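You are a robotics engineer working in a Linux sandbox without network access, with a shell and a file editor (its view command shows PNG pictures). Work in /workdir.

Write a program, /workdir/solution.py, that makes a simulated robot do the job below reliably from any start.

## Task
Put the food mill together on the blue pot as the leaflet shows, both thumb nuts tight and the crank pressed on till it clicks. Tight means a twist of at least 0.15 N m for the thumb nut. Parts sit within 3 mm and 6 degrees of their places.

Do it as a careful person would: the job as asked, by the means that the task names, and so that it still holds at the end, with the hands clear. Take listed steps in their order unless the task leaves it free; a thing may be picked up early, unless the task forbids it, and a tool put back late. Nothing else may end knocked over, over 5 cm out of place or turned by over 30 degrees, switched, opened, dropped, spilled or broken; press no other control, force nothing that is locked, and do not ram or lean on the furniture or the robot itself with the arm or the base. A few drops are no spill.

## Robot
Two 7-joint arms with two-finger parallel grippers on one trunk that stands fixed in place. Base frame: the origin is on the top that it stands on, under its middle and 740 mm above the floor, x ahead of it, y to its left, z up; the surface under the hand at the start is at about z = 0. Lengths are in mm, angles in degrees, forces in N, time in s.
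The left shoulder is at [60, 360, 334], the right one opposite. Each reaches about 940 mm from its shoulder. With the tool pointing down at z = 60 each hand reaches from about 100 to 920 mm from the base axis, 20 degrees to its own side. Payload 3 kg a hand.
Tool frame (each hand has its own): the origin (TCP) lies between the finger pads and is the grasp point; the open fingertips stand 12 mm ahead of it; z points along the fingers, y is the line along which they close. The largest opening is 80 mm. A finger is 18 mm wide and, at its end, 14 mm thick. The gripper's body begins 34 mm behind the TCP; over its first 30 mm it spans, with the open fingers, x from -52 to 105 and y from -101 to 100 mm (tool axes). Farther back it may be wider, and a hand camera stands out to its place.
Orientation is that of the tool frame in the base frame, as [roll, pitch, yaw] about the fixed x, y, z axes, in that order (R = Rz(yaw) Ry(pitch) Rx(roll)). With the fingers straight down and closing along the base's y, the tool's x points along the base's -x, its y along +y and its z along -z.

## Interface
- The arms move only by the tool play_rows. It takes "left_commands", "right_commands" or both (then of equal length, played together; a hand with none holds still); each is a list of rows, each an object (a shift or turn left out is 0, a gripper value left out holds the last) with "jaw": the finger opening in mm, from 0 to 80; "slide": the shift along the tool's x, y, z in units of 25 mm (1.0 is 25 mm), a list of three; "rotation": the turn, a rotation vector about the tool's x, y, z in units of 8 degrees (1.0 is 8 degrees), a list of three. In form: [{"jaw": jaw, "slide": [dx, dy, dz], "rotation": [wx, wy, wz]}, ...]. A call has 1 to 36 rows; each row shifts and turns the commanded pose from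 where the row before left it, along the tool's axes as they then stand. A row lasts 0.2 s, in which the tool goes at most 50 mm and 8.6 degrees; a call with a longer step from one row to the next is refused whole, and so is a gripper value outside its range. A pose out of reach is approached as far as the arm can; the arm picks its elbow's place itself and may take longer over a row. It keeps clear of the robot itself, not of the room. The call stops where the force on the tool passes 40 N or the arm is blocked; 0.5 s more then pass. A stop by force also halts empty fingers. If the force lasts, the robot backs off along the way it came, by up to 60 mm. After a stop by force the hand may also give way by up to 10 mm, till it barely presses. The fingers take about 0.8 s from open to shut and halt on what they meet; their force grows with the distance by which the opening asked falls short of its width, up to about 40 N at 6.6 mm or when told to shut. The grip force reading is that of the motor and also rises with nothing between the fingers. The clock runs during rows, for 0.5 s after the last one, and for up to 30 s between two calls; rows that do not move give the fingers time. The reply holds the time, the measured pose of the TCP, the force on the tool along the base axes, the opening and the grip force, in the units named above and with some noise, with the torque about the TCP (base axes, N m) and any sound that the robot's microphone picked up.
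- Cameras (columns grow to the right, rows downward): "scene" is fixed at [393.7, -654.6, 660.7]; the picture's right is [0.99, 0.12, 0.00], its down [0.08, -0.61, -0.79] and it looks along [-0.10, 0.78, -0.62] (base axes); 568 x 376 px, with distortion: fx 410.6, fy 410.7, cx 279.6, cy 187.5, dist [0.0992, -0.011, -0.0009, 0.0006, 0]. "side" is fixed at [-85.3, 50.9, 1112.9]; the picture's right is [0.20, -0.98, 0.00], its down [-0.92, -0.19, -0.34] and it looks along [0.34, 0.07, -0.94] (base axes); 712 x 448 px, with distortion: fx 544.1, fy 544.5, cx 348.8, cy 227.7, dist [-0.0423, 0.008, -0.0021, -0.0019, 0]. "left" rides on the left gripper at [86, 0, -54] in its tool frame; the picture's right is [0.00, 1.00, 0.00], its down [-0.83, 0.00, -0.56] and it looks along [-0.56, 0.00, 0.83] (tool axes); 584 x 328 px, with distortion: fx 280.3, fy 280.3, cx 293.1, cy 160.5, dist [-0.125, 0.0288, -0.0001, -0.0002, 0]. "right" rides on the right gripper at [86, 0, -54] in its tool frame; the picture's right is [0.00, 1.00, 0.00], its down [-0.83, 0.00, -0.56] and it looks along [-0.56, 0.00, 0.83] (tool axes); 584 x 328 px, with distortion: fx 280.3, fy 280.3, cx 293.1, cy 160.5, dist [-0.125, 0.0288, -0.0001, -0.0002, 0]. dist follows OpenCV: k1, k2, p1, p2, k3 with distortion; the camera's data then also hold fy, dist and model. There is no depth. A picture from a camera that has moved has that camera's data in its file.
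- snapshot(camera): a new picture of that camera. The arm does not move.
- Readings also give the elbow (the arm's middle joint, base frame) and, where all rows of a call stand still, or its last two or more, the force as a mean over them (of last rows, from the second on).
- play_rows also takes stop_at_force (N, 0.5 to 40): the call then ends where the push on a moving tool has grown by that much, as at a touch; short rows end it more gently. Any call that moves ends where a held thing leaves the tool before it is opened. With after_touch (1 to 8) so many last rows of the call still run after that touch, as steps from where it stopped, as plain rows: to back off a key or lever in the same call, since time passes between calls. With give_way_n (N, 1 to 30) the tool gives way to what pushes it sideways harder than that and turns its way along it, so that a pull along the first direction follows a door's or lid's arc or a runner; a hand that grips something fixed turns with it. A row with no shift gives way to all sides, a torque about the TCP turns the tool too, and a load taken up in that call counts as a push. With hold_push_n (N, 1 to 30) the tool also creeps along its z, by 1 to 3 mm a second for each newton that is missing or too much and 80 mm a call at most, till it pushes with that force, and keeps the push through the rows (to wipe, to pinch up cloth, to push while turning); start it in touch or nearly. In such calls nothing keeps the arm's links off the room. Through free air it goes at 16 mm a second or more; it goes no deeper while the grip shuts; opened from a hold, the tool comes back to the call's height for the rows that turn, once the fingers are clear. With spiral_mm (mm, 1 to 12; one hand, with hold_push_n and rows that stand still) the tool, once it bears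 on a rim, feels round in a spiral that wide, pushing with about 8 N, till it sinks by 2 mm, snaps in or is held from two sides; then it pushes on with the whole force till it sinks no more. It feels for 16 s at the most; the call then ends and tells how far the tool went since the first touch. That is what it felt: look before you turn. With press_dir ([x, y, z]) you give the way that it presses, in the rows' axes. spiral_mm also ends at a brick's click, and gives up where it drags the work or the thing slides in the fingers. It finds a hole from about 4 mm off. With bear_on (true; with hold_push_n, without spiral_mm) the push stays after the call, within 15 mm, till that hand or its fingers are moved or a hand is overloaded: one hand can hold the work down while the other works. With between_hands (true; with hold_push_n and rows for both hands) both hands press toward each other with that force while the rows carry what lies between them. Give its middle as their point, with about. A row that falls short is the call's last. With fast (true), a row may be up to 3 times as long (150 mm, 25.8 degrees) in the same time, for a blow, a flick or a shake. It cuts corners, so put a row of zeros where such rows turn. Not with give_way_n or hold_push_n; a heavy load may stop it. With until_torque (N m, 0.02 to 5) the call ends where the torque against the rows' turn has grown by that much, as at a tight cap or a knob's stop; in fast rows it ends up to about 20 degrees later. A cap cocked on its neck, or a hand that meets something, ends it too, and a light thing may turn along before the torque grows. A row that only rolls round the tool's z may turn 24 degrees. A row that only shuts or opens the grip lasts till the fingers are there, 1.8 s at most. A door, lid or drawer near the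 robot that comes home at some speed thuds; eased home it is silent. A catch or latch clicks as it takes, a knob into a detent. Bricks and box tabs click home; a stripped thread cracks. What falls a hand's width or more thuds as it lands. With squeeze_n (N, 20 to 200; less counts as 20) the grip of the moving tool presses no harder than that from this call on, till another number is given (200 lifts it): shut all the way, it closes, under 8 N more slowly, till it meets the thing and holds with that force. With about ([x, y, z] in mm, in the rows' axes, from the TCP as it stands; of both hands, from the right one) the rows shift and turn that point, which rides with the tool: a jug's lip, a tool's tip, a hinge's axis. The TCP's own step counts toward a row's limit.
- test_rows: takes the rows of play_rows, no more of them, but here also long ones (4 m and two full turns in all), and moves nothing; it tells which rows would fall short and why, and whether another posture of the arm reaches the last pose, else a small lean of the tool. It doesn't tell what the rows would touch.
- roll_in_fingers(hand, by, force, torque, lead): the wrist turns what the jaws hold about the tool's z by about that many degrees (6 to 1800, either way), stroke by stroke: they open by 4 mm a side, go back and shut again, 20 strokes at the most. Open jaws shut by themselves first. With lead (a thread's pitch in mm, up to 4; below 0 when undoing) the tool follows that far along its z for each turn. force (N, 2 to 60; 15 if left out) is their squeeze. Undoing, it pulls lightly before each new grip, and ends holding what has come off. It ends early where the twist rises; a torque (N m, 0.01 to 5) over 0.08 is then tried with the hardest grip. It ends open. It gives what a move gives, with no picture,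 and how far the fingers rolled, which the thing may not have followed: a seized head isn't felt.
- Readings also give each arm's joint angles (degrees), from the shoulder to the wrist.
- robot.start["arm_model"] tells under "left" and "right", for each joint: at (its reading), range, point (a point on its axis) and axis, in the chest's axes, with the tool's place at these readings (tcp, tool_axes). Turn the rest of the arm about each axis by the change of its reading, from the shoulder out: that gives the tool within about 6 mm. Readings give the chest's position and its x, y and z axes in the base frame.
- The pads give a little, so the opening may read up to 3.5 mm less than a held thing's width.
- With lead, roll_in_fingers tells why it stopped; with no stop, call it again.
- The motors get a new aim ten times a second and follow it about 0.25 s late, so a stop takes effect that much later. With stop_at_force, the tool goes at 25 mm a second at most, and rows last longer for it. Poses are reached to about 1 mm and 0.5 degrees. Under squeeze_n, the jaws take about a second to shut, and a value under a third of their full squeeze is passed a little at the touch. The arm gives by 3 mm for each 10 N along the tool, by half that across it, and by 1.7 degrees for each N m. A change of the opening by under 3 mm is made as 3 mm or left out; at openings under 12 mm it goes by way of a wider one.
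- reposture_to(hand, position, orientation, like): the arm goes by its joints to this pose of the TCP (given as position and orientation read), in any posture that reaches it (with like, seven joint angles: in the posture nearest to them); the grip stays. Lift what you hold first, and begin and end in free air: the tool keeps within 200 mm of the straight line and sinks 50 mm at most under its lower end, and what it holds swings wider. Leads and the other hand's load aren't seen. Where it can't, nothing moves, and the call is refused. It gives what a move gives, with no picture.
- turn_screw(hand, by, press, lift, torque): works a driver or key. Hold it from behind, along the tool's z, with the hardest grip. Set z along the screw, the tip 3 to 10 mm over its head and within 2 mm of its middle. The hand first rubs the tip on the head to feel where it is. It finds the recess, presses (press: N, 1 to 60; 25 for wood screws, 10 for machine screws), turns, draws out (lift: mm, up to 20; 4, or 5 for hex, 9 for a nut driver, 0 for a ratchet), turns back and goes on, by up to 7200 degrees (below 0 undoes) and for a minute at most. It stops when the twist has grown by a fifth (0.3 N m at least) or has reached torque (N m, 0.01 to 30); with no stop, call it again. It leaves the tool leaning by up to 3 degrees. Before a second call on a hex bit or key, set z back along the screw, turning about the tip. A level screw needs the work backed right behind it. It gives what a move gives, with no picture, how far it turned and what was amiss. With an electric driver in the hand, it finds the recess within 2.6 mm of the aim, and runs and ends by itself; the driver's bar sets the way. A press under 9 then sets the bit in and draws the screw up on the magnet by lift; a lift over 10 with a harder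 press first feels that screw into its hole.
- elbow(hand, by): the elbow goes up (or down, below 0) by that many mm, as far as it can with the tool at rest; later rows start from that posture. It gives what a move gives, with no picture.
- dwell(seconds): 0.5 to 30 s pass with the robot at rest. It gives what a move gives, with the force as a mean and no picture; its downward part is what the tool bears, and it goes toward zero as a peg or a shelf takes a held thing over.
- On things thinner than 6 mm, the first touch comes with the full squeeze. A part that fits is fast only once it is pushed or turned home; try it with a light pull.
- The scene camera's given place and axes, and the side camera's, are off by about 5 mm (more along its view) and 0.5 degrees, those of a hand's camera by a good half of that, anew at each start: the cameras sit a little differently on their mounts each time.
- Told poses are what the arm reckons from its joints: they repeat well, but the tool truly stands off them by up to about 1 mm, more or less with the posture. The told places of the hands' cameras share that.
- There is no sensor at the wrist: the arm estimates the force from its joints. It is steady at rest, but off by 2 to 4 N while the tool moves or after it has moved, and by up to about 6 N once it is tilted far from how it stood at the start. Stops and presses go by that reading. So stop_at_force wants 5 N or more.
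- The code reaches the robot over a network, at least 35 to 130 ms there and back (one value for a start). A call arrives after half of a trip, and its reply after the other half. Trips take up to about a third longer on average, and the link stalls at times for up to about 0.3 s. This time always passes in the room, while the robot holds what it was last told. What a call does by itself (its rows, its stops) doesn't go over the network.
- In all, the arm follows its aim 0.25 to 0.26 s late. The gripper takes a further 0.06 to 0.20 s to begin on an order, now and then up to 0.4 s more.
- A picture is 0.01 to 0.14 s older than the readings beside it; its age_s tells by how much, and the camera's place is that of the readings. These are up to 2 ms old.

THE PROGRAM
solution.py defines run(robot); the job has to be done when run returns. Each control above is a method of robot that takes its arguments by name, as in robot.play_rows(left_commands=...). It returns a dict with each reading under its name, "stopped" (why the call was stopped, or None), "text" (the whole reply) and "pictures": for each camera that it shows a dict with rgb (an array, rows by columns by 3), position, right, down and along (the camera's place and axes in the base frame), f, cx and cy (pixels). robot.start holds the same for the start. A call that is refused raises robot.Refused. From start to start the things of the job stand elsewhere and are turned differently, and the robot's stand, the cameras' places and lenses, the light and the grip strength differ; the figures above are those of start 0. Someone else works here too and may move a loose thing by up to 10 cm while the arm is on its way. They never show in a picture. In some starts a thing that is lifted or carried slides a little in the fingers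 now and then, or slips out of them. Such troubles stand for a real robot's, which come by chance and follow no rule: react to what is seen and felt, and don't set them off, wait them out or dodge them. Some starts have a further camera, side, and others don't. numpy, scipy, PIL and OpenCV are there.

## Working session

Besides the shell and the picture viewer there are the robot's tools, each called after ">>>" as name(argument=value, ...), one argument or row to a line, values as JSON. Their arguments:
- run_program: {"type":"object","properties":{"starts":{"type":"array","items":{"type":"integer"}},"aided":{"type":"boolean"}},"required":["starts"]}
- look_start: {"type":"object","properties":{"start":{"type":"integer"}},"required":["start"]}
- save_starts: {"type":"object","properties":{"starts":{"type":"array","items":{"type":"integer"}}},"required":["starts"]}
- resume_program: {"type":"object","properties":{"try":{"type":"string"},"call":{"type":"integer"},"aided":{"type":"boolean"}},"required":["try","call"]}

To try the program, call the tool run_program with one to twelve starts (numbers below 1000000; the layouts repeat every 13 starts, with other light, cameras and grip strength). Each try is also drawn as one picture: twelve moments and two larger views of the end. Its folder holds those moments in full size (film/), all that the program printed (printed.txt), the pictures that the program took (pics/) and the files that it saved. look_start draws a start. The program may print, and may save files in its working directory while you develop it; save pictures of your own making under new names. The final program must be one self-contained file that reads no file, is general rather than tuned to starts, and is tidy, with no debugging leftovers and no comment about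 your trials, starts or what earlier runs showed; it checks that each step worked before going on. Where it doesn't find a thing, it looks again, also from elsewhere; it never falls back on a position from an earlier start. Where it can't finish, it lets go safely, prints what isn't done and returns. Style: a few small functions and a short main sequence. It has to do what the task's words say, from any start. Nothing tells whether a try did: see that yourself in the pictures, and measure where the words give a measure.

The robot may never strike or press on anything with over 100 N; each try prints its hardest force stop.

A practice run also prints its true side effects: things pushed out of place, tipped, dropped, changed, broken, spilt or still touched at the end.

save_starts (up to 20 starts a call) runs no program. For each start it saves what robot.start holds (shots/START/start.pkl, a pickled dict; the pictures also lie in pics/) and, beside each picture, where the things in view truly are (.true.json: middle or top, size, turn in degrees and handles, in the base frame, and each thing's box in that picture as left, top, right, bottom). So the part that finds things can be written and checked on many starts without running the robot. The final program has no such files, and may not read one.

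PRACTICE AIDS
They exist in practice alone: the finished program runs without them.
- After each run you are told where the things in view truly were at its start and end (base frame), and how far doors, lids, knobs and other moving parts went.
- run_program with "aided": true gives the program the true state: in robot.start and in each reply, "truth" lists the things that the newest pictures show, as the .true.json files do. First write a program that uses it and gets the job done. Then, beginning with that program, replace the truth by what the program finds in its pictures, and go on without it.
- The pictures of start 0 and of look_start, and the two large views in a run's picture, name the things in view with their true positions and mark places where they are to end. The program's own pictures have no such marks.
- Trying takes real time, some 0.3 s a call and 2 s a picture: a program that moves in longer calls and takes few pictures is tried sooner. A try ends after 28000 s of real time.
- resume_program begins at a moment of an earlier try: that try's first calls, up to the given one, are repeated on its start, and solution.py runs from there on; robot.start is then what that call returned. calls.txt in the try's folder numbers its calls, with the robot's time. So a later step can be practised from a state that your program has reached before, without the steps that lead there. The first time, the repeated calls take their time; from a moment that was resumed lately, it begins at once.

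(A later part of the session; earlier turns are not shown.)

>>> run_program(
  starts=[100,101,102,103,104,105,106,107,108,109,110,111],
  aided=true,
)

```text
start 100: the program ran to its end; ended at 69 s after 52 calls; force stops 0; side effects: none; picture: runs/022_start100/film.png
truly, at the start (base frame, mm): enamel pot middle [505.0, -18.0, 45.0], turned 3.0 degrees; mill bowl middle [441.0, -409.0, 48.0], turned -144.0 degrees; sieve disc middle [717.0, 91.0, 10.0], turned -154.0 degrees; mill paddle middle [504.0, 375.0, 52.0], turned -88.0 degrees; spacer sleeve middle [391.0, 147.0, 8.0], turned 61.0 degrees; cross bar middle [321.0, 171.0, 18.0], turned 90.0 degrees; thumb nut middle [386.0, 26.0, 8.0], turned -9.0 degrees; thumb nut middle [646.0, 197.0, 8.0], turned 25.0 degrees; mill crank middle [394.0, 389.0, 10.0], turned -138.0 degrees; bar rest middle [321.0, 171.0, 7.0], turned 90.0 degrees; leaflet middle [157.0, -47.0, 133.0], turned 90.0 degrees
truly, at the end (base frame, mm): enamel pot middle [505.0, -18.0, 45.0], turned 3.0 degrees; mill bowl middle [441.0, -409.0, 48.0], turned -144.0 degrees; sieve disc middle [717.0, 91.0, 10.0], turned -154.0 degrees; mill paddle middle [504.0, 375.0, 52.0], turned -88.0 degrees; spacer sleeve middle [391.0, 147.0, 8.0], turned 61.0 degrees; cross bar middle [321.0, 171.0, 18.0], turned 90.0 degrees; thumb nut middle [386.0, 26.0, 8.0], turned -9.0 degrees; thumb nut middle [646.0, 197.0, 8.0], turned 25.0 degrees; mill crank middle [394.0, 389.0, 10.0], turned -138.0 degrees

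start 101: the program ran to its end; ended at 76 s after 52 calls; force stops 0; side effects: none; picture: runs/022_start101/film.png
truly, at the start (base frame, mm): enamel pot middle [318.0, -279.0, 45.0], turned 2.0 degrees; mill bowl middle [390.0, 38.0, 48.0], turned -167.0 degrees; sieve disc middle [200.0, -615.0, 10.0], turned 151.0 degrees; mill paddle middle [391.0, -683.0, 52.0], turned 165.0 degrees; spacer sleeve middle [521.0, -163.0, 8.0], turned -48.0 degrees; cross bar middle [472.0, -461.0, 18.0], turned -92.0 degrees; thumb nut middle [438.0, -213.0, 8.0], turned -123.0 degrees; thumb nut middle [551.0, -552.0, 8.0], turned 123.0 degrees; mill crank middle [290.0, -487.0, 10.0], turned 174.0 degrees; leaflet middle [686.0, -140.0, 133.0], turned -82.0 degrees; bar rest middle [472.0, -461.0, 7.0], turned -92.0 degrees
truly, at the end (base frame, mm): enamel pot middle [318.0, -279.0, 45.0], turned 2.0 degrees; mill bowl middle [390.0, 38.0, 48.0], turned -167.0 degrees; sieve disc middle [200.0, -615.0, 10.0], turned 151.0 degrees; mill paddle middle [391.0, -683.0, 52.0], turned 165.0 degrees; spacer sleeve middle [521.0, -163.0, 8.0], turned -48.0 degrees; cross bar middle [472.0, -461.0, 18.0], turned -92.0 degrees; thumb nut middle [438.0, -213.0, 8.0], turned -123.0 degrees; thumb nut middle [551.0, -552.0, 8.0], turned 123.0 degrees; mill crank middle [290.0, -487.0, 10.0], turned 174.0 degrees

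start 102: the program ran to its end; ended at 69 s after 52 calls; force stops 0; side effects: none; picture: runs/022_start102/film.png
truly, at the start (base frame, mm): enamel pot middle [281.0, 173.0, 45.0], turned -76.0 degrees; mill bowl middle [378.0, 428.0, 48.0], turned -88.0 degrees; sieve disc middle [209.0, -50.0, 10.0], turned -118.0 degrees; mill paddle middle [422.0, -262.0, 52.0], turned 38.0 degrees; spacer sleeve middle [474.0, 132.0, 8.0], turned 167.0 degrees; cross bar middle [425.0, -65.0, 18.0], turned -114.0 degrees; thumb nut middle [520.0, 270.0, 8.0], turned 142.0 degrees; thumb nut middle [117.0, -212.0, 8.0], turned 2.0 degrees; mill crank middle [253.0, -252.0, 10.0], turned 175.0 degrees; bar rest middle [425.0, -65.0, 7.0], turned -114.0 degrees; leaflet middle [692.0, 180.0, 133.0], turned -81.0 degrees
truly, at the end (base frame, mm): enamel pot middle [281.0, 173.0, 45.0], turned -76.0 degrees; mill bowl middle [378.0, 428.0, 48.0], turned -88.0 degrees; sieve disc middle [209.0, -50.0, 10.0], turned -118.0 degrees; mill paddle middle [422.0, -262.0, 52.0], turned 38.0 degrees; spacer sleeve middle [474.0, 132.0, 8.0], turned 167.0 degrees; cross bar middle [425.0, -65.0, 18.0], turned -114.0 degrees; thumb nut middle [520.0, 270.0, 8.0], turned 142.0 degrees; thumb nut middle [117.0, -212.0, 8.0], turned 2.0 degrees; mill crank middle [253.0, -252.0, 10.0], turned 175.0 degrees

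start 103: the program ran to its end; ended at 71 s after 52 calls; force stops 0; side effects: none; picture: runs/022_start103/film.png
truly, at the start (base frame, mm): enamel pot middle [266.0, 187.0, 45.0], turned -90.0 degrees; mill bowl middle [299.0, 504.0, 48.0], turned -123.0 degrees; sieve disc middle [280.0, -52.0, 10.0], turned -122.0 degrees; mill paddle middle [417.0, -273.0, 52.0], turned -128.0 degrees; spacer sleeve middle [338.0, 302.0, 8.0], turned 9.0 degrees; cross bar middle [532.0, -84.0, 18.0], turned -86.0 degrees; thumb nut middle [475.0, 186.0, 8.0], turned -137.0 degrees; thumb nut middle [353.0, 58.0, 8.0], turned 176.0 degrees; mill crank middle [131.0, -91.0, 10.0], turned -82.0 degrees; bar rest middle [532.0, -84.0, 7.0], turned -86.0 degrees; leaflet middle [636.0, 275.0, 133.0], turned -93.0 degrees
truly, at the end (base frame, mm): enamel pot middle [266.0, 187.0, 45.0], turned -90.0 degrees; mill bowl middle [299.0, 504.0, 48.0], turned -123.0 degrees; sieve disc middle [280.0, -52.0, 10.0], turned -122.0 degrees; mill paddle middle [417.0, -273.0, 52.0], turned -128.0 degrees; spacer sleeve middle [338.0, 302.0, 8.0], turned 9.0 degrees; cross bar middle [532.0, -84.0, 18.0], turned -86.0 degrees; thumb nut middle [475.0, 186.0, 8.0], turned -137.0 degrees; thumb nut middle [353.0, 58.0, 8.0], turned 176.0 degrees; mill crank middle [131.0, -91.0, 10.0], turned -82.0 degrees

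start 104: the program ran to its end; ended at 71 s after 52 calls; force stops 0; side effects: none; picture: runs/022_start104/film.png
truly, at the start (base frame, mm): enamel pot middle [183.0, 148.0, 45.0], turned -98.0 degrees; mill bowl middle [364.0, 452.0, 48.0], turned 78.0 degrees; sieve disc middle [72.0, -135.0, 10.0], turned 88.0 degrees; mill paddle middle [326.0, -172.0, 52.0], turned -10.0 degrees; spacer sleeve middle [350.0, 92.0, 8.0], turned -25.0 degrees; cross bar middle [507.0, 53.0, 18.0], turned -80.0 degrees; thumb nut middle [356.0, 22.0, 8.0], turned 136.0 degrees; thumb nut middle [432.0, -220.0, 8.0], turned -8.0 degrees; mill crank middle [165.0, -17.0, 10.0], turned 36.0 degrees; leaflet middle [671.0, 126.0, 133.0], turned -89.0 degrees; bar rest middle [507.0, 53.0, 7.0], turned -80.0 degrees
truly, at the end (base frame, mm): enamel pot middle [183.0, 148.0, 45.0], turned -98.0 degrees; mill bowl middle [364.0, 452.0, 48.0], turned 78.0 degrees; sieve disc middle [72.0, -135.0, 10.0], turned 88.0 degrees; mill paddle middle [326.0, -172.0, 52.0], turned -10.0 degrees; spacer sleeve middle [350.0, 92.0, 8.0], turned -25.0 degrees; cross bar middle [507.0, 53.0, 18.0], turned -80.0 degrees; thumb nut middle [356.0, 22.0, 8.0], turned 136.0 degrees; thumb nut middle [432.0, -220.0, 8.0], turned -8.0 degrees; mill crank middle [165.0, -17.0, 10.0], turned 36.0 degrees

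start 105: the program ran to its end; ended at 74 s after 52 calls; force stops 0; side effects: none; picture: runs/022_start105/film.png
truly, at the start (base frame, mm): enamel pot middle [405.0, 168.0, 45.0], turned -77.0 degrees; mill bowl middle [305.0, 513.0, 48.0], turned 21.0 degrees; sieve disc middle [158.0, -7.0, 10.0], turned -74.0 degrees; mill paddle middle [244.0, -284.0, 52.0], turned 62.0 degrees; spacer sleeve middle [299.0, -46.0, 8.0], turned -23.0 degrees; cross bar middle [416.0, -89.0, 18.0], turned -79.0 degrees; thumb nut middle [202.0, 157.0, 8.0], turned -1.0 degrees; thumb nut middle [494.0, -4.0, 8.0], turned 20.0 degrees; mill crank middle [304.0, -183.0, 10.0], turned 0.0 degrees; leaflet middle [689.0, 239.0, 133.0], turned -83.0 degrees; bar rest middle [416.0, -89.0, 7.0], turned -79.0 degrees
truly, at the end (base frame, mm): enamel pot middle [405.0, 168.0, 45.0], turned -77.0 degrees; mill bowl middle [305.0, 513.0, 48.0], turned 21.0 degrees; sieve disc middle [158.0, -7.0, 10.0], turned -74.0 degrees; mill paddle middle [244.0, -284.0, 52.0], turned 62.0 degrees; spacer sleeve middle [299.0, -46.0, 8.0], turned -23.0 degrees; cross bar middle [416.0, -89.0, 18.0], turned -79.0 degrees; thumb nut middle [202.0, 157.0, 8.0], turned -1.0 degrees; thumb nut middle [494.0, -4.0, 8.0], turned 20.0 degrees; mill crank middle [304.0, -183.0, 10.0], turned 0.0 degrees

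start 106: the program ran to its end; ended at 73 s after 52 calls; force stops 0; side effects: none; picture: runs/022_start106/film.png
truly, at the start (base frame, mm): enamel pot middle [468.0, 1.0, 45.0], turned 175.0 degrees; mill bowl middle [576.0, -336.0, 48.0], turned -65.0 degrees; sieve disc middle [625.0, 223.0, 10.0], turned -5.0 degrees; mill paddle middle [398.0, 463.0, 52.0], turned -5.0 degrees; spacer sleeve middle [691.0, 326.0, 8.0], turned -99.0 degrees; cross bar middle [340.0, 283.0, 18.0], turned 97.0 degrees; thumb nut middle [337.0, 48.0, 8.0], turned 116.0 degrees; thumb nut middle [518.0, 210.0, 8.0], turned -62.0 degrees; mill crank middle [609.0, 41.0, 10.0], turned -101.0 degrees; bar rest middle [340.0, 283.0, 7.0], turned 97.0 degrees
truly, at the end (base frame, mm): enamel pot middle [468.0, 1.0, 45.0], turned 175.0 degrees; mill bowl middle [576.0, -336.0, 48.0], turned -65.0 degrees; sieve disc middle [625.0, 223.0, 10.0], turned -5.0 degrees; mill paddle middle [398.0, 463.0, 52.0], turned -5.0 degrees; spacer sleeve middle [691.0, 326.0, 8.0], turned -99.0 degrees; cross bar middle [340.0, 283.0, 18.0], turned 97.0 degrees; thumb nut middle [337.0, 48.0, 8.0], turned 116.0 degrees; thumb nut middle [518.0, 210.0, 8.0], turned -62.0 degrees; mill crank middle [609.0, 41.0, 10.0], turned -101.0 degrees

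start 107: the program ran to its end; ended at 68 s after 52 calls; force stops 0; side effects: none; picture: runs/022_start107/film.png
truly, at the start (base frame, mm): enamel pot middle [622.0, 82.0, 45.0], turned 172.0 degrees; mill bowl middle [925.0, 89.0, 48.0], turned -67.0 degrees; sieve disc middle [433.0, 236.0, 10.0], turned -97.0 degrees; mill paddle middle [84.0, 168.0, 52.0], turned -9.0 degrees; spacer sleeve middle [357.0, -109.0, 8.0], turned 20.0 degrees; cross bar middle [328.0, 29.0, 18.0], turned 179.0 degrees; thumb nut middle [224.0, 243.0, 8.0], turned 128.0 degrees; thumb nut middle [348.0, 124.0, 8.0], turned -102.0 degrees; mill crank middle [326.0, 349.0, 10.0], turned -72.0 degrees; leaflet middle [674.0, -263.0, 133.0], turned 176.0 degrees; bar rest middle [328.0, 29.0, 7.0], turned 179.0 degrees
truly, at the end (base frame, mm): enamel pot middle [622.0, 82.0, 45.0], turned 172.0 degrees; mill bowl middle [925.0, 89.0, 48.0], turned -67.0 degrees; sieve disc middle [433.0, 236.0, 10.0], turned -97.0 degrees; mill paddle middle [84.0, 168.0, 52.0], turned -9.0 degrees; spacer sleeve middle [357.0, -109.0, 8.0], turned 20.0 degrees; cross bar middle [328.0, 29.0, 18.0], turned 179.0 degrees; thumb nut middle [224.0, 243.0, 8.0], turned 128.0 degrees; thumb nut middle [348.0, 124.0, 8.0], turned -102.0 degrees; mill crank middle [326.0, 349.0, 10.0], turned -72.0 degrees

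start 108: the program ran to its end; ended at 72 s after 52 calls; force stops 0; side effects: none; picture: runs/022_start108/film.png
truly, at the start (base frame, mm): enamel pot middle [543.0, 151.0, 45.0], turned 105.0 degrees; mill bowl middle [871.0, 103.0, 48.0], turned -164.0 degrees; sieve disc middle [283.0, 296.0, 10.0], turned 154.0 degrees; mill paddle middle [133.0, -82.0, 52.0], turned -157.0 degrees; spacer sleeve middle [631.0, -86.0, 8.0], turned -19.0 degrees; cross bar middle [333.0, -45.0, 18.0], turned -176.0 degrees; thumb nut middle [101.0, 80.0, 8.0], turned 54.0 degrees; thumb nut middle [305.0, 127.0, 8.0], turned 76.0 degrees; mill crank middle [525.0, -41.0, 10.0], turned 113.0 degrees; leaflet middle [664.0, -269.0, 133.0], turned -169.0 degrees; bar rest middle [333.0, -45.0, 7.0], turned -176.0 degrees
truly, at the end (base frame, mm): enamel pot middle [543.0, 151.0, 45.0], turned 105.0 degrees; mill bowl middle [871.0, 103.0, 48.0], turned -164.0 degrees; sieve disc middle [283.0, 296.0, 10.0], turned 154.0 degrees; mill paddle middle [133.0, -82.0, 52.0], turned -157.0 degrees; spacer sleeve middle [631.0, -86.0, 8.0], turned -19.0 degrees; cross bar middle [333.0, -45.0, 18.0], turned -176.0 degrees; thumb nut middle [101.0, 80.0, 8.0], turned 54.0 degrees; thumb nut middle [305.0, 127.0, 8.0], turned 76.0 degrees; mill crank middle [525.0, -41.0, 10.0], turned 113.0 degrees

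start 109: the program ran to its end; ended at 74 s after 52 calls; force stops 0; side effects: none; picture: runs/022_start109/film.png
truly, at the start (base frame, mm): enamel pot middle [473.0, -48.0, 45.0], turned -92.0 degrees; mill bowl middle [470.0, -321.0, 48.0], turned -107.0 degrees; sieve disc middle [654.0, 218.0, 10.0], turned 18.0 degrees; mill paddle middle [342.0, 388.0, 52.0], turned 149.0 degrees; spacer sleeve middle [444.0, 208.0, 8.0], turned -23.0 degrees; cross bar middle [350.0, 200.0, 18.0], turned 88.0 degrees; thumb nut middle [544.0, 224.0, 8.0], turned 57.0 degrees; thumb nut middle [610.0, 115.0, 8.0], turned 164.0 degrees; mill crank middle [601.0, 348.0, 10.0], turned -30.0 degrees; bar rest middle [350.0, 200.0, 7.0], turned 88.0 degrees
truly, at the end (base frame, mm): enamel pot middle [473.0, -48.0, 45.0], turned -92.0 degrees; mill bowl middle [470.0, -321.0, 48.0], turned -107.0 degrees; sieve disc middle [654.0, 218.0, 10.0], turned 18.0 degrees; mill paddle middle [342.0, 388.0, 52.0], turned 149.0 degrees; spacer sleeve middle [444.0, 208.0, 8.0], turned -23.0 degrees; cross bar middle [350.0, 200.0, 18.0], turned 88.0 degrees; thumb nut middle [544.0, 224.0, 8.0], turned 57.0 degrees; thumb nut middle [610.0, 115.0, 8.0], turned 164.0 degrees; mill crank middle [601.0, 348.0, 10.0], turned -30.0 degrees

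start 110: the program ran to its end; ended at 67 s after 52 calls; force stops 0; side effects: none; picture: runs/022_start110/film.png
truly, at the start (base frame, mm): enamel pot middle [524.0, 20.0, 45.0], turned 20.0 degrees; mill bowl middle [572.0, -281.0, 48.0], turned -7.0 degrees; sieve disc middle [512.0, 228.0, 10.0], turned 85.0 degrees; mill paddle middle [356.0, 488.0, 52.0], turned -155.0 degrees; spacer sleeve middle [634.0, 248.0, 8.0], turned -121.0 degrees; cross bar middle [311.0, 284.0, 18.0], turned 80.0 degrees; thumb nut middle [348.0, 112.0, 8.0], turned 37.0 degrees; thumb nut middle [707.0, 308.0, 8.0], turned -177.0 degrees; mill crank middle [543.0, 414.0, 10.0], turned 90.0 degrees; bar rest middle [311.0, 284.0, 7.0], turned 80.0 degrees
truly, at the end (base frame, mm): enamel pot middle [524.0, 20.0, 45.0], turned 20.0 degrees; mill bowl middle [572.0, -281.0, 48.0], turned -7.0 degrees; sieve disc middle [512.0, 228.0, 10.0], turned 85.0 degrees; mill paddle middle [356.0, 488.0, 52.0], turned -155.0 degrees; spacer sleeve middle [634.0, 248.0, 8.0], turned -121.0 degrees; cross bar middle [311.0, 284.0, 18.0], turned 80.0 degrees; thumb nut middle [348.0, 112.0, 8.0], turned 37.0 degrees; thumb nut middle [707.0, 308.0, 8.0], turned -177.0 degrees; mill crank middle [543.0, 414.0, 10.0], turned 90.0 degrees

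start 111: the program ran to its end; ended at 71 s after 52 calls; force stops 0; side effects: none; picture: runs/022_start111/film.png
truly, at the start (base frame, mm): enamel pot middle [204.0, 196.0, 45.0], turned -83.0 degrees; mill bowl middle [290.0, 510.0, 48.0], turned -109.0 degrees; sieve disc middle [419.0, 220.0, 10.0], turned -162.0 degrees; mill paddle middle [293.0, -153.0, 52.0], turned -22.0 degrees; spacer sleeve middle [309.0, -312.0, 8.0], turned 102.0 degrees; cross bar middle [483.0, -76.0, 18.0], turned -89.0 degrees; thumb nut middle [396.0, -186.0, 8.0], turned 154.0 degrees; thumb nut middle [154.0, -173.0, 8.0], turned 94.0 degrees; mill crank middle [122.0, -19.0, 10.0], turned 135.0 degrees; leaflet middle [681.0, 139.0, 133.0], turned -100.0 degrees; bar rest middle [483.0, -76.0, 7.0], turned -89.0 degrees
truly, at the end (base frame, mm): enamel pot middle [204.0, 196.0, 45.0], turned -83.0 degrees; mill bowl middle [290.0, 510.0, 48.0], turned -109.0 degrees; sieve disc middle [419.0, 220.0, 10.0], turned -162.0 degrees; mill paddle middle [293.0, -153.0, 52.0], turned -22.0 degrees; spacer sleeve middle [309.0, -312.0, 8.0], turned 102.0 degrees; cross bar middle [483.0, -76.0, 18.0], turned -89.0 degrees; thumb nut middle [396.0, -186.0, 8.0], turned 154.0 degrees; thumb nut middle [154.0, -173.0, 8.0], turned 94.0 degrees; mill crank middle [122.0, -19.0, 10.0], turned 135.0 degrees
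```

```bash
cd /workdir && cat src/a_geometry.py && cat dev/s1.py && ls runs | tail -20 && ls runs/022_start100 && ls runs/022_start100/pics | head -30
```

```text
"""Assembles the food mill on the blue pot, as the leaflet shows.

Every part has a small 3-D model. The hand cameras find the parts by fitting
these models to their pictures, a planner picks an arm and a grip that reach both
the part and its place, and each step is checked by touch and by sight.
Lengths are in mm, angles in degrees, poses are 4 x 4 matrices in the base frame.
"""
import itertools

import cv2
import numpy as np
from scipy.spatial import cKDTree
from scipy.spatial.transform import Rotation


class Setback(Exception):
    """A move didn't work out; the step can be tried again after a new look."""


# ---------------------------------------------------------------- poses

DOWN = np.diag([-1.0, 1.0, -1.0, 1.0])


def frame(x=0.0, y=0.0, z=0.0, yaw=0.0, pitch=0.0, roll=0.0):
    pose = np.eye(4)
    pose[:3, :3] = Rotation.from_euler("xyz", [roll, pitch, yaw], degrees=True).as_matrix()
    pose[:3, 3] = x, y, z
    return pose


def twist(vector):
    """The pose given by a shift and a rotation vector."""
    pose = np.eye(4)
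    pose[:3, :3] = cv2.Rodrigues(np.radians(vector[3:]))[0]
    pose[:3, 3] = vector[:3]
    return pose


def untwist(pose):
    return np.r_[pose[:3, 3], Rotation.from_matrix(pose[:3, :3]).as_rotvec(degrees=True)]


def inverse(pose):
    return np.linalg.inv(pose)


def apply(pose, points):
    return points @ pose[..., :3, :3].swapaxes(-1, -2) + pose[..., None, :3, 3]


def unit(vectors):
    return vectors / (np.linalg.norm(vectors, axis=-1, keepdims=True) + 1e-12)


def shifted(pose, x=0.0, y=0.0, z=0.0):
    """The pose moved along the base axes."""
    moved = pose.copy()
    moved[..., :3, 3] += x, y, z
    return moved


def gap(a, b):
    """Distance and angle between two poses."""
    step = untwist(inverse(a) @ b)
    return np.linalg.norm(step[:3]), np.linalg.norm(step[3:])


def wrap(angle):
    return (angle + 180) % 360 - 180


def bearing(vector):
    return np.degrees(np.arctan2(vector[..., 1], vector[..., 0]))


def tilt(pose):
    return np.degrees(np.arccos(np.clip(pose[..., 2, 2], -1, 1)))


def line(start, end, step, turn=8.0):
    """Poses from start (left out) to end, at most step mm and turn degrees apart."""
    change = untwist(inverse(start) @ end)
    count = int(max(np.linalg.norm(change[:3]) / step, np.linalg.norm(change[3:]) / turn)) + 1
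    return [start @ twist(change * (i + 1) / count) for i in range(count)]
import pickle
def run(robot):
    last=dict(robot.start); log=[]; moves=[]
    def pose(n):
        r,p,y=last[n+'_orientation']; return frame(*last[n+'_position'],y,p,r)
    def play(n,poses):
        for i in range(0,len(poses),36):
            cur=pose(n); rows=[]; q0=last[n+'_joint angles']; T0=cur
            for T in poses[i:i+36]:
                s=untwist(inverse(cur)@T); cur=T; rows.append({'slide':(s[:3]/25).tolist(),'rotation':(s[3:]/8).tolist()})
            r=robot.play_rows(**{n+'_commands':rows}); last.update(r)
            moves.append((n,q0,T0,poses[i:i+36],last[n+'_joint angles'],pose(n)))
            d=gap(pose(n),cur)
            if r['stopped'] or d[0]>4: print('short',n,cur[:3,3],d,r['stopped'])
    def arc(n,s,az,r,z,rel,lean):
        T=pose(n); b=np.array([60,360*s,0]); v=T[:3,3]-b; a0=bearing(v); y0=bearing(T[:3,1])-90
        l0=np.degrees(np.arctan2(-(frame(yaw=-y0)@T)[0,2],-T[2,2]))
        A=np.array([a0,np.hypot(*v[:2]),v[2],wrap(y0-a0),l0]); Bq=np.array([az*s,r,z,rel*s,lean])
        d=np.abs(Bq-A); k=int(max(np.hypot(np.radians(d[0])*max(r,A[1]),np.hypot(d[1],d[2]))/40,np.hypot(d[0]+d[3],d[4])/7))+1
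        out=[]
        for t in np.arange(1,k+1)/k:
            a,rr,zz,re,le=A+(Bq-A)*t
            out.append(frame(60+rr*np.cos(np.radians(a)),360*s+rr*np.sin(np.radians(a)),zz,a+re,le)@DOWN)
        play(n,out)
    def snap(n,tag):
        r=robot.snapshot(camera=n); log.append(dict(tag=tag,arm=n,tool=pose(n),pic=r['pictures'][n],opening=last[n+'_opening'],joints=last[n+'_joint angles']))
        for t in r.get('truth',[]): truth[(t['name'],tuple(t['centre']))]=t
    truth={}
    for n,s in (('left',1),('right',-1)):
        play(n,line(pose(n),shifted(pose(n),z=380-pose(n)[2,3]),40))
    for n,s in (('left',1),('right',-1)): arc(n,s,60,450,380,0,0)
    for n,s in (('left',1),('right',-1)):
        for az in (40,5,-30,-65): arc(n,s,az,380,380,0,42); snap(n,'survey')
        for az in (-50,-20,10,40): arc(n,s,az,570,380,0,12); snap(n,'survey')
        arc(n,s,0,480,380,0,0)
        for j in (50,20,80):
            last.update(robot.play_rows(**{n+'_commands':[{'jaw':j}]*2})); snap(n,'finger')
        arc(n,s,60,450,380,0,0)
    pickle.dump(dict(log=log,moves=moves,truth=list(truth.values()),model=robot.start['arm_model'],start={k:v for k,v in robot.start.items() if k!='pictures'}),open('s1.pkl','wb'))
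014_start1
015_start1
016_start1
017_start8
018_start1
019_start1
020_start1
021_start5
022_start100
022_start101
022_start102
022_start103
022_start104
022_start105
022_start106
022_start107
022_start108
022_start109
022_start110
022_start111
calls.txt
film
film.png
pics
printed.txt
s1.pkl
solution.py
000_left.json
000_left.png
000_right.json
000_right.png
000_scene.json
000_scene.png
000_side.json
000_side.png
008_left.json
008_left.png
010_left.json
010_left.png
013_left.json
013_left.png
015_left.json
015_left.png
017_left.json
017_left.png
020_left.json
020_left.png
022_left.json
022_left.png
025_left.json
025_left.png
028_left.json
028_left.png
031_left.json
031_left.png
033_left.json
033_left.png
```

```bash
cd /workdir; cat dev/mont.py; cat dev/meas.py
```

```text
import sys,glob
from PIL import Image, ImageDraw
def mont(files,out,cols=2,scale=1.0,rot=False,crop=None):
    ims=[]
    for f in files:
        im=Image.open(f).convert('RGB')
        if crop: im=im.crop(crop)
        if rot: im=im.rotate(180)
        im=im.resize((int(im.width*scale),int(im.height*scale)),Image.LANCZOS)
        ImageDraw.Draw(im).text((3,3),f.split('/')[-1],fill=(255,255,0)); ims.append(im)
    w=max(i.width for i in ims);h=max(i.height for i in ims)
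    M=Image.new('RGB',(w*cols,h*((len(ims)+cols-1)//cols)))
    for i,im in enumerate(ims): M.paste(im,((i%cols)*w,(i//cols)*h))
    M.save(out)
if __name__=='__main__':
    import argparse
    a=argparse.ArgumentParser(); a.add_argument('files',nargs='+'); a.add_argument('-o',default='/workdir/v/m.png'); a.add_argument('-c',type=int,default=2); a.add_argument('-s',type=float,default=1); a.add_argument('-r',action='store_true'); a.add_argument('--crop',type=int,nargs=4)
    a=a.parse_args(); mont(a.files,a.o,a.c,a.s,a.r,a.crop)
import numpy as np, cv2, pickle, glob
from scipy.spatial.transform import Rotation as Rot
from scipy.optimize import least_squares
from scipy.ndimage import map_coordinates
np.set_printoptions(precision=2, suppress=True, linewidth=160)
def load(n): return pickle.load(open(sorted(glob.glob(f'/workdir/runs/*/{n}.pkl'))[-1],'rb'))
def cam(pic,fix):
    R=np.c_[pic['right'],pic['down'],pic['along']]
    return pic['position']+R@fix[:3], R@Rot.from_rotvec(fix[3:],degrees=True).as_matrix()
def proj(pic,fix,P):
    e,R=cam(pic,fix); c=(P-e)@R; x=c[:,0]/c[:,2]; y=c[:,1]/c[:,2]; r=x*x+y*y; k1,k2,p1,p2,k3=pic['dist']; s=1+k1*r+k2*r*r
    return np.c_[pic['f']*(x*s+2*p1*x*y+p2*(r+2*x*x))+pic['cx'], pic['fy']*(y*s+p1*(r+2*y*y)+2*p2*x*y)+pic['cy']]
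def ray(pic,fix,uv):
    K=np.array([[pic['f'],0,pic['cx']],[0,pic['fy'],pic['cy']],[0,0,1]])
    x=cv2.undistortPoints(np.array(uv,float).reshape(-1,1,2),K,pic['dist']).reshape(-1,2); e,R=cam(pic,fix)
    return e,np.c_[x,np.ones(len(x))]@R.T
def tri(obs):
    A=np.zeros((3,3));b=np.zeros(3)
    for pic,fix,uv in obs:
        e,d=ray(pic,fix,[uv]); d=d[0]/np.linalg.norm(d[0]); M=np.eye(3)-np.outer(d,d); A+=M; b+=M@e
    return np.linalg.solve(A,b)
def ring(r,z,c=(0,0),n=60,a0=0,a1=360):
    a=np.radians(np.linspace(a0,a1,n,endpoint=False)); return np.c_[c[0]+r*np.cos(a),c[1]+r*np.sin(a),np.full(n,z)],np.c_[-np.sin(a),np.cos(a),0*a]
def seg(a,b,n=10):
    a=np.array(a,float);b=np.array(b,float); t=np.linspace(.1,.9,n)[:,None]; return a+(b-a)*t,np.tile((b-a)/np.linalg.norm(b-a),(n,1))
def sil(r,z0,z1,eye,c=(0,0),n=10):
    d=np.array(eye[:2])-c; L=np.linalg.norm(d); a=np.arctan2(d[1],d[0]); h=np.arccos(min(r/L,1)); o=[]
    for s in(1,-1):
        x,y=c[0]+r*np.cos(a+s*h),c[1]+r*np.sin(a+s*h); o.append(seg((x,y,z0),(x,y,z1),n))
    return o
def far(r,z,eye,c=(0,0),n=24,half=80):
    a=np.degrees(np.arctan2(eye[1]-c[1],eye[0]-c[0]))+180; return ring(r,z,c,n,a-half,a+half)
def near(r,z,eye,c=(0,0),n=24,half=75):
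    a=np.degrees(np.arctan2(eye[1]-c[1],eye[0]-c[0])); return ring(r,z,c,n,a-half,a+half)
def edges(img,uv,n,rng):
    s=np.arange(-rng-1,rng+1.01,.25); pts=uv[:,None]+s[None,:,None]*n[:,None]
    prof=np.stack([map_coordinates(img[...,c],[pts[...,1],pts[...,0]],order=1,mode='nearest') for c in range(3)],-1)
    g=np.linalg.norm(prof[:,4:]-prof[:,:-4],axis=-1); s=s[2:-2]
    pk=(g[:,1:-1]>=g[:,2:])&(g[:,1:-1]>g[:,:-2]); w=g[:,1:-1]*pk*np.exp(-.5*(s[1:-1]/rng)**2*2); i=w.argmax(1)+1; k=np.arange(len(uv))
    den=g[k,i-1]-2*g[k,i]+g[k,i+1]; off=s[i]+.125*(g[k,i-1]-g[k,i+1])/np.minimum(den,-1e-6)
    return off,w.max(1)
def fit(model,p0,pics,free,prior={},ranges=(6,4,3,2,1.5,1.5),out=None,scale=2,thr=5):
    """model(p,eye,i)->(curves in object frame); p has x,y,yaw,(optional tz,rx,ry), c0..c5"""
    p=dict(p0)
    for k in 'c0 c1 c2 c3 c4 c5 tz rx ry yaw'.split(): p.setdefault(k,0.)
    imgs=[cv2.GaussianBlur(q['rgb'].astype(np.float32),(0,0),.6) for q in pics]
    def uvs(p,i):
        fix=np.array([p[f'c{k}'] for k in range(6)]); R=Rot.from_euler('xyz',[p['rx'],p['ry'],p['yaw']],degrees=True).as_matrix(); t=np.array([p['x'],p['y'],p['tz']])
        cs=model(p,(cam(pics[i],fix)[0]-t)@R,i); P=np.vstack([c[0] for c in cs])@R.T+t; T=np.vstack([c[1] for c in cs])@R.T
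        uv=proj(pics[i],fix,P); d=proj(pics[i],fix,P+.1*T)-uv; d/=np.linalg.norm(d,axis=1,keepdims=True)+1e-9
        return uv,np.c_[-d[:,1],d[:,0]]
    for rng in ranges:
        obs=[]
        for i in range(len(pics)):
            uv,n=uvs(p,i); off,g=edges(imgs[i],uv,n,rng); ok=(g>thr)&(uv>3).all(1)&(uv[:,0]<580)&(uv[:,1]<324)
            obs.append((uv+off[:,None]*n,n,ok*np.minimum(g/15,1)))
        def res(x):
            q=dict(p); q.update(zip(free,x))
            return np.concatenate([((uvs(q,i)[0]-o[0])*o[1]).sum(1)*o[2] for i,o in enumerate(obs)]+[[(q[k]-m)/s*.5 for k,(m,s) in prior.items()]])
        r=least_squares(res,[p[k] for k in free],loss='cauchy',f_scale=.5); p.update(zip(free,r.x))
    sd=np.sqrt(np.diag(np.linalg.pinv(r.jac.T@r.jac)))*.5
    print(' '.join(f'{k}={p[k]:.2f}({s:.2f})' for k,s in zip(free,sd)),'| med',np.median(np.abs(r.fun[r.fun!=0])).round(2))
    if out:
        for i,q in enumerate(pics):
            im=cv2.resize(q['rgb'][...,::-1],None,fx=scale,fy=scale,interpolation=cv2.INTER_CUBIC)
            for u,w in zip(uvs(p,i)[0],obs[i][2]):
                if np.abs(u).max()<2000: cv2.circle(im,tuple(np.int32((u+.5)*scale-.5+.5)),1,(0,255,0) if w>0 else (255,0,255),-1)
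            cv2.imwrite(f'/workdir/v/{out}_{i}.png',im)
    return p
CAL=['c0','c1','c2','c3','c4','c5']; CP={k:(0,3 if k in CAL[:3] else .3) for k in CAL}
```

```bash
cd /workdir && ls runs/022_start104/pics | grep png | tr '\n' ' '; python3 dev/mont.py $(ls runs/022_start104/pics/*_left.png | sed -n 2,9p) -c 2 -s 1.3 -o v/m.png; python3 dev/mont.py $(ls runs/022_start104/pics/*_right.png | sed -n 2,9p) -c 2 -s 1.3 -o v/m2.png
```

```text
000_left.png 000_right.png 000_scene.png 000_side.png 008_left.png 010_left.png 013_left.png 015_left.png 017_left.png 020_left.png 022_left.png 024_left.png 028_left.png 030_left.png 032_left.png 036_right.png 038_right.png 041_right.png 043_right.png 046_right.png 048_right.png 051_right.png 053_right.png 057_right.png 059_right.png 061_right.png 
```

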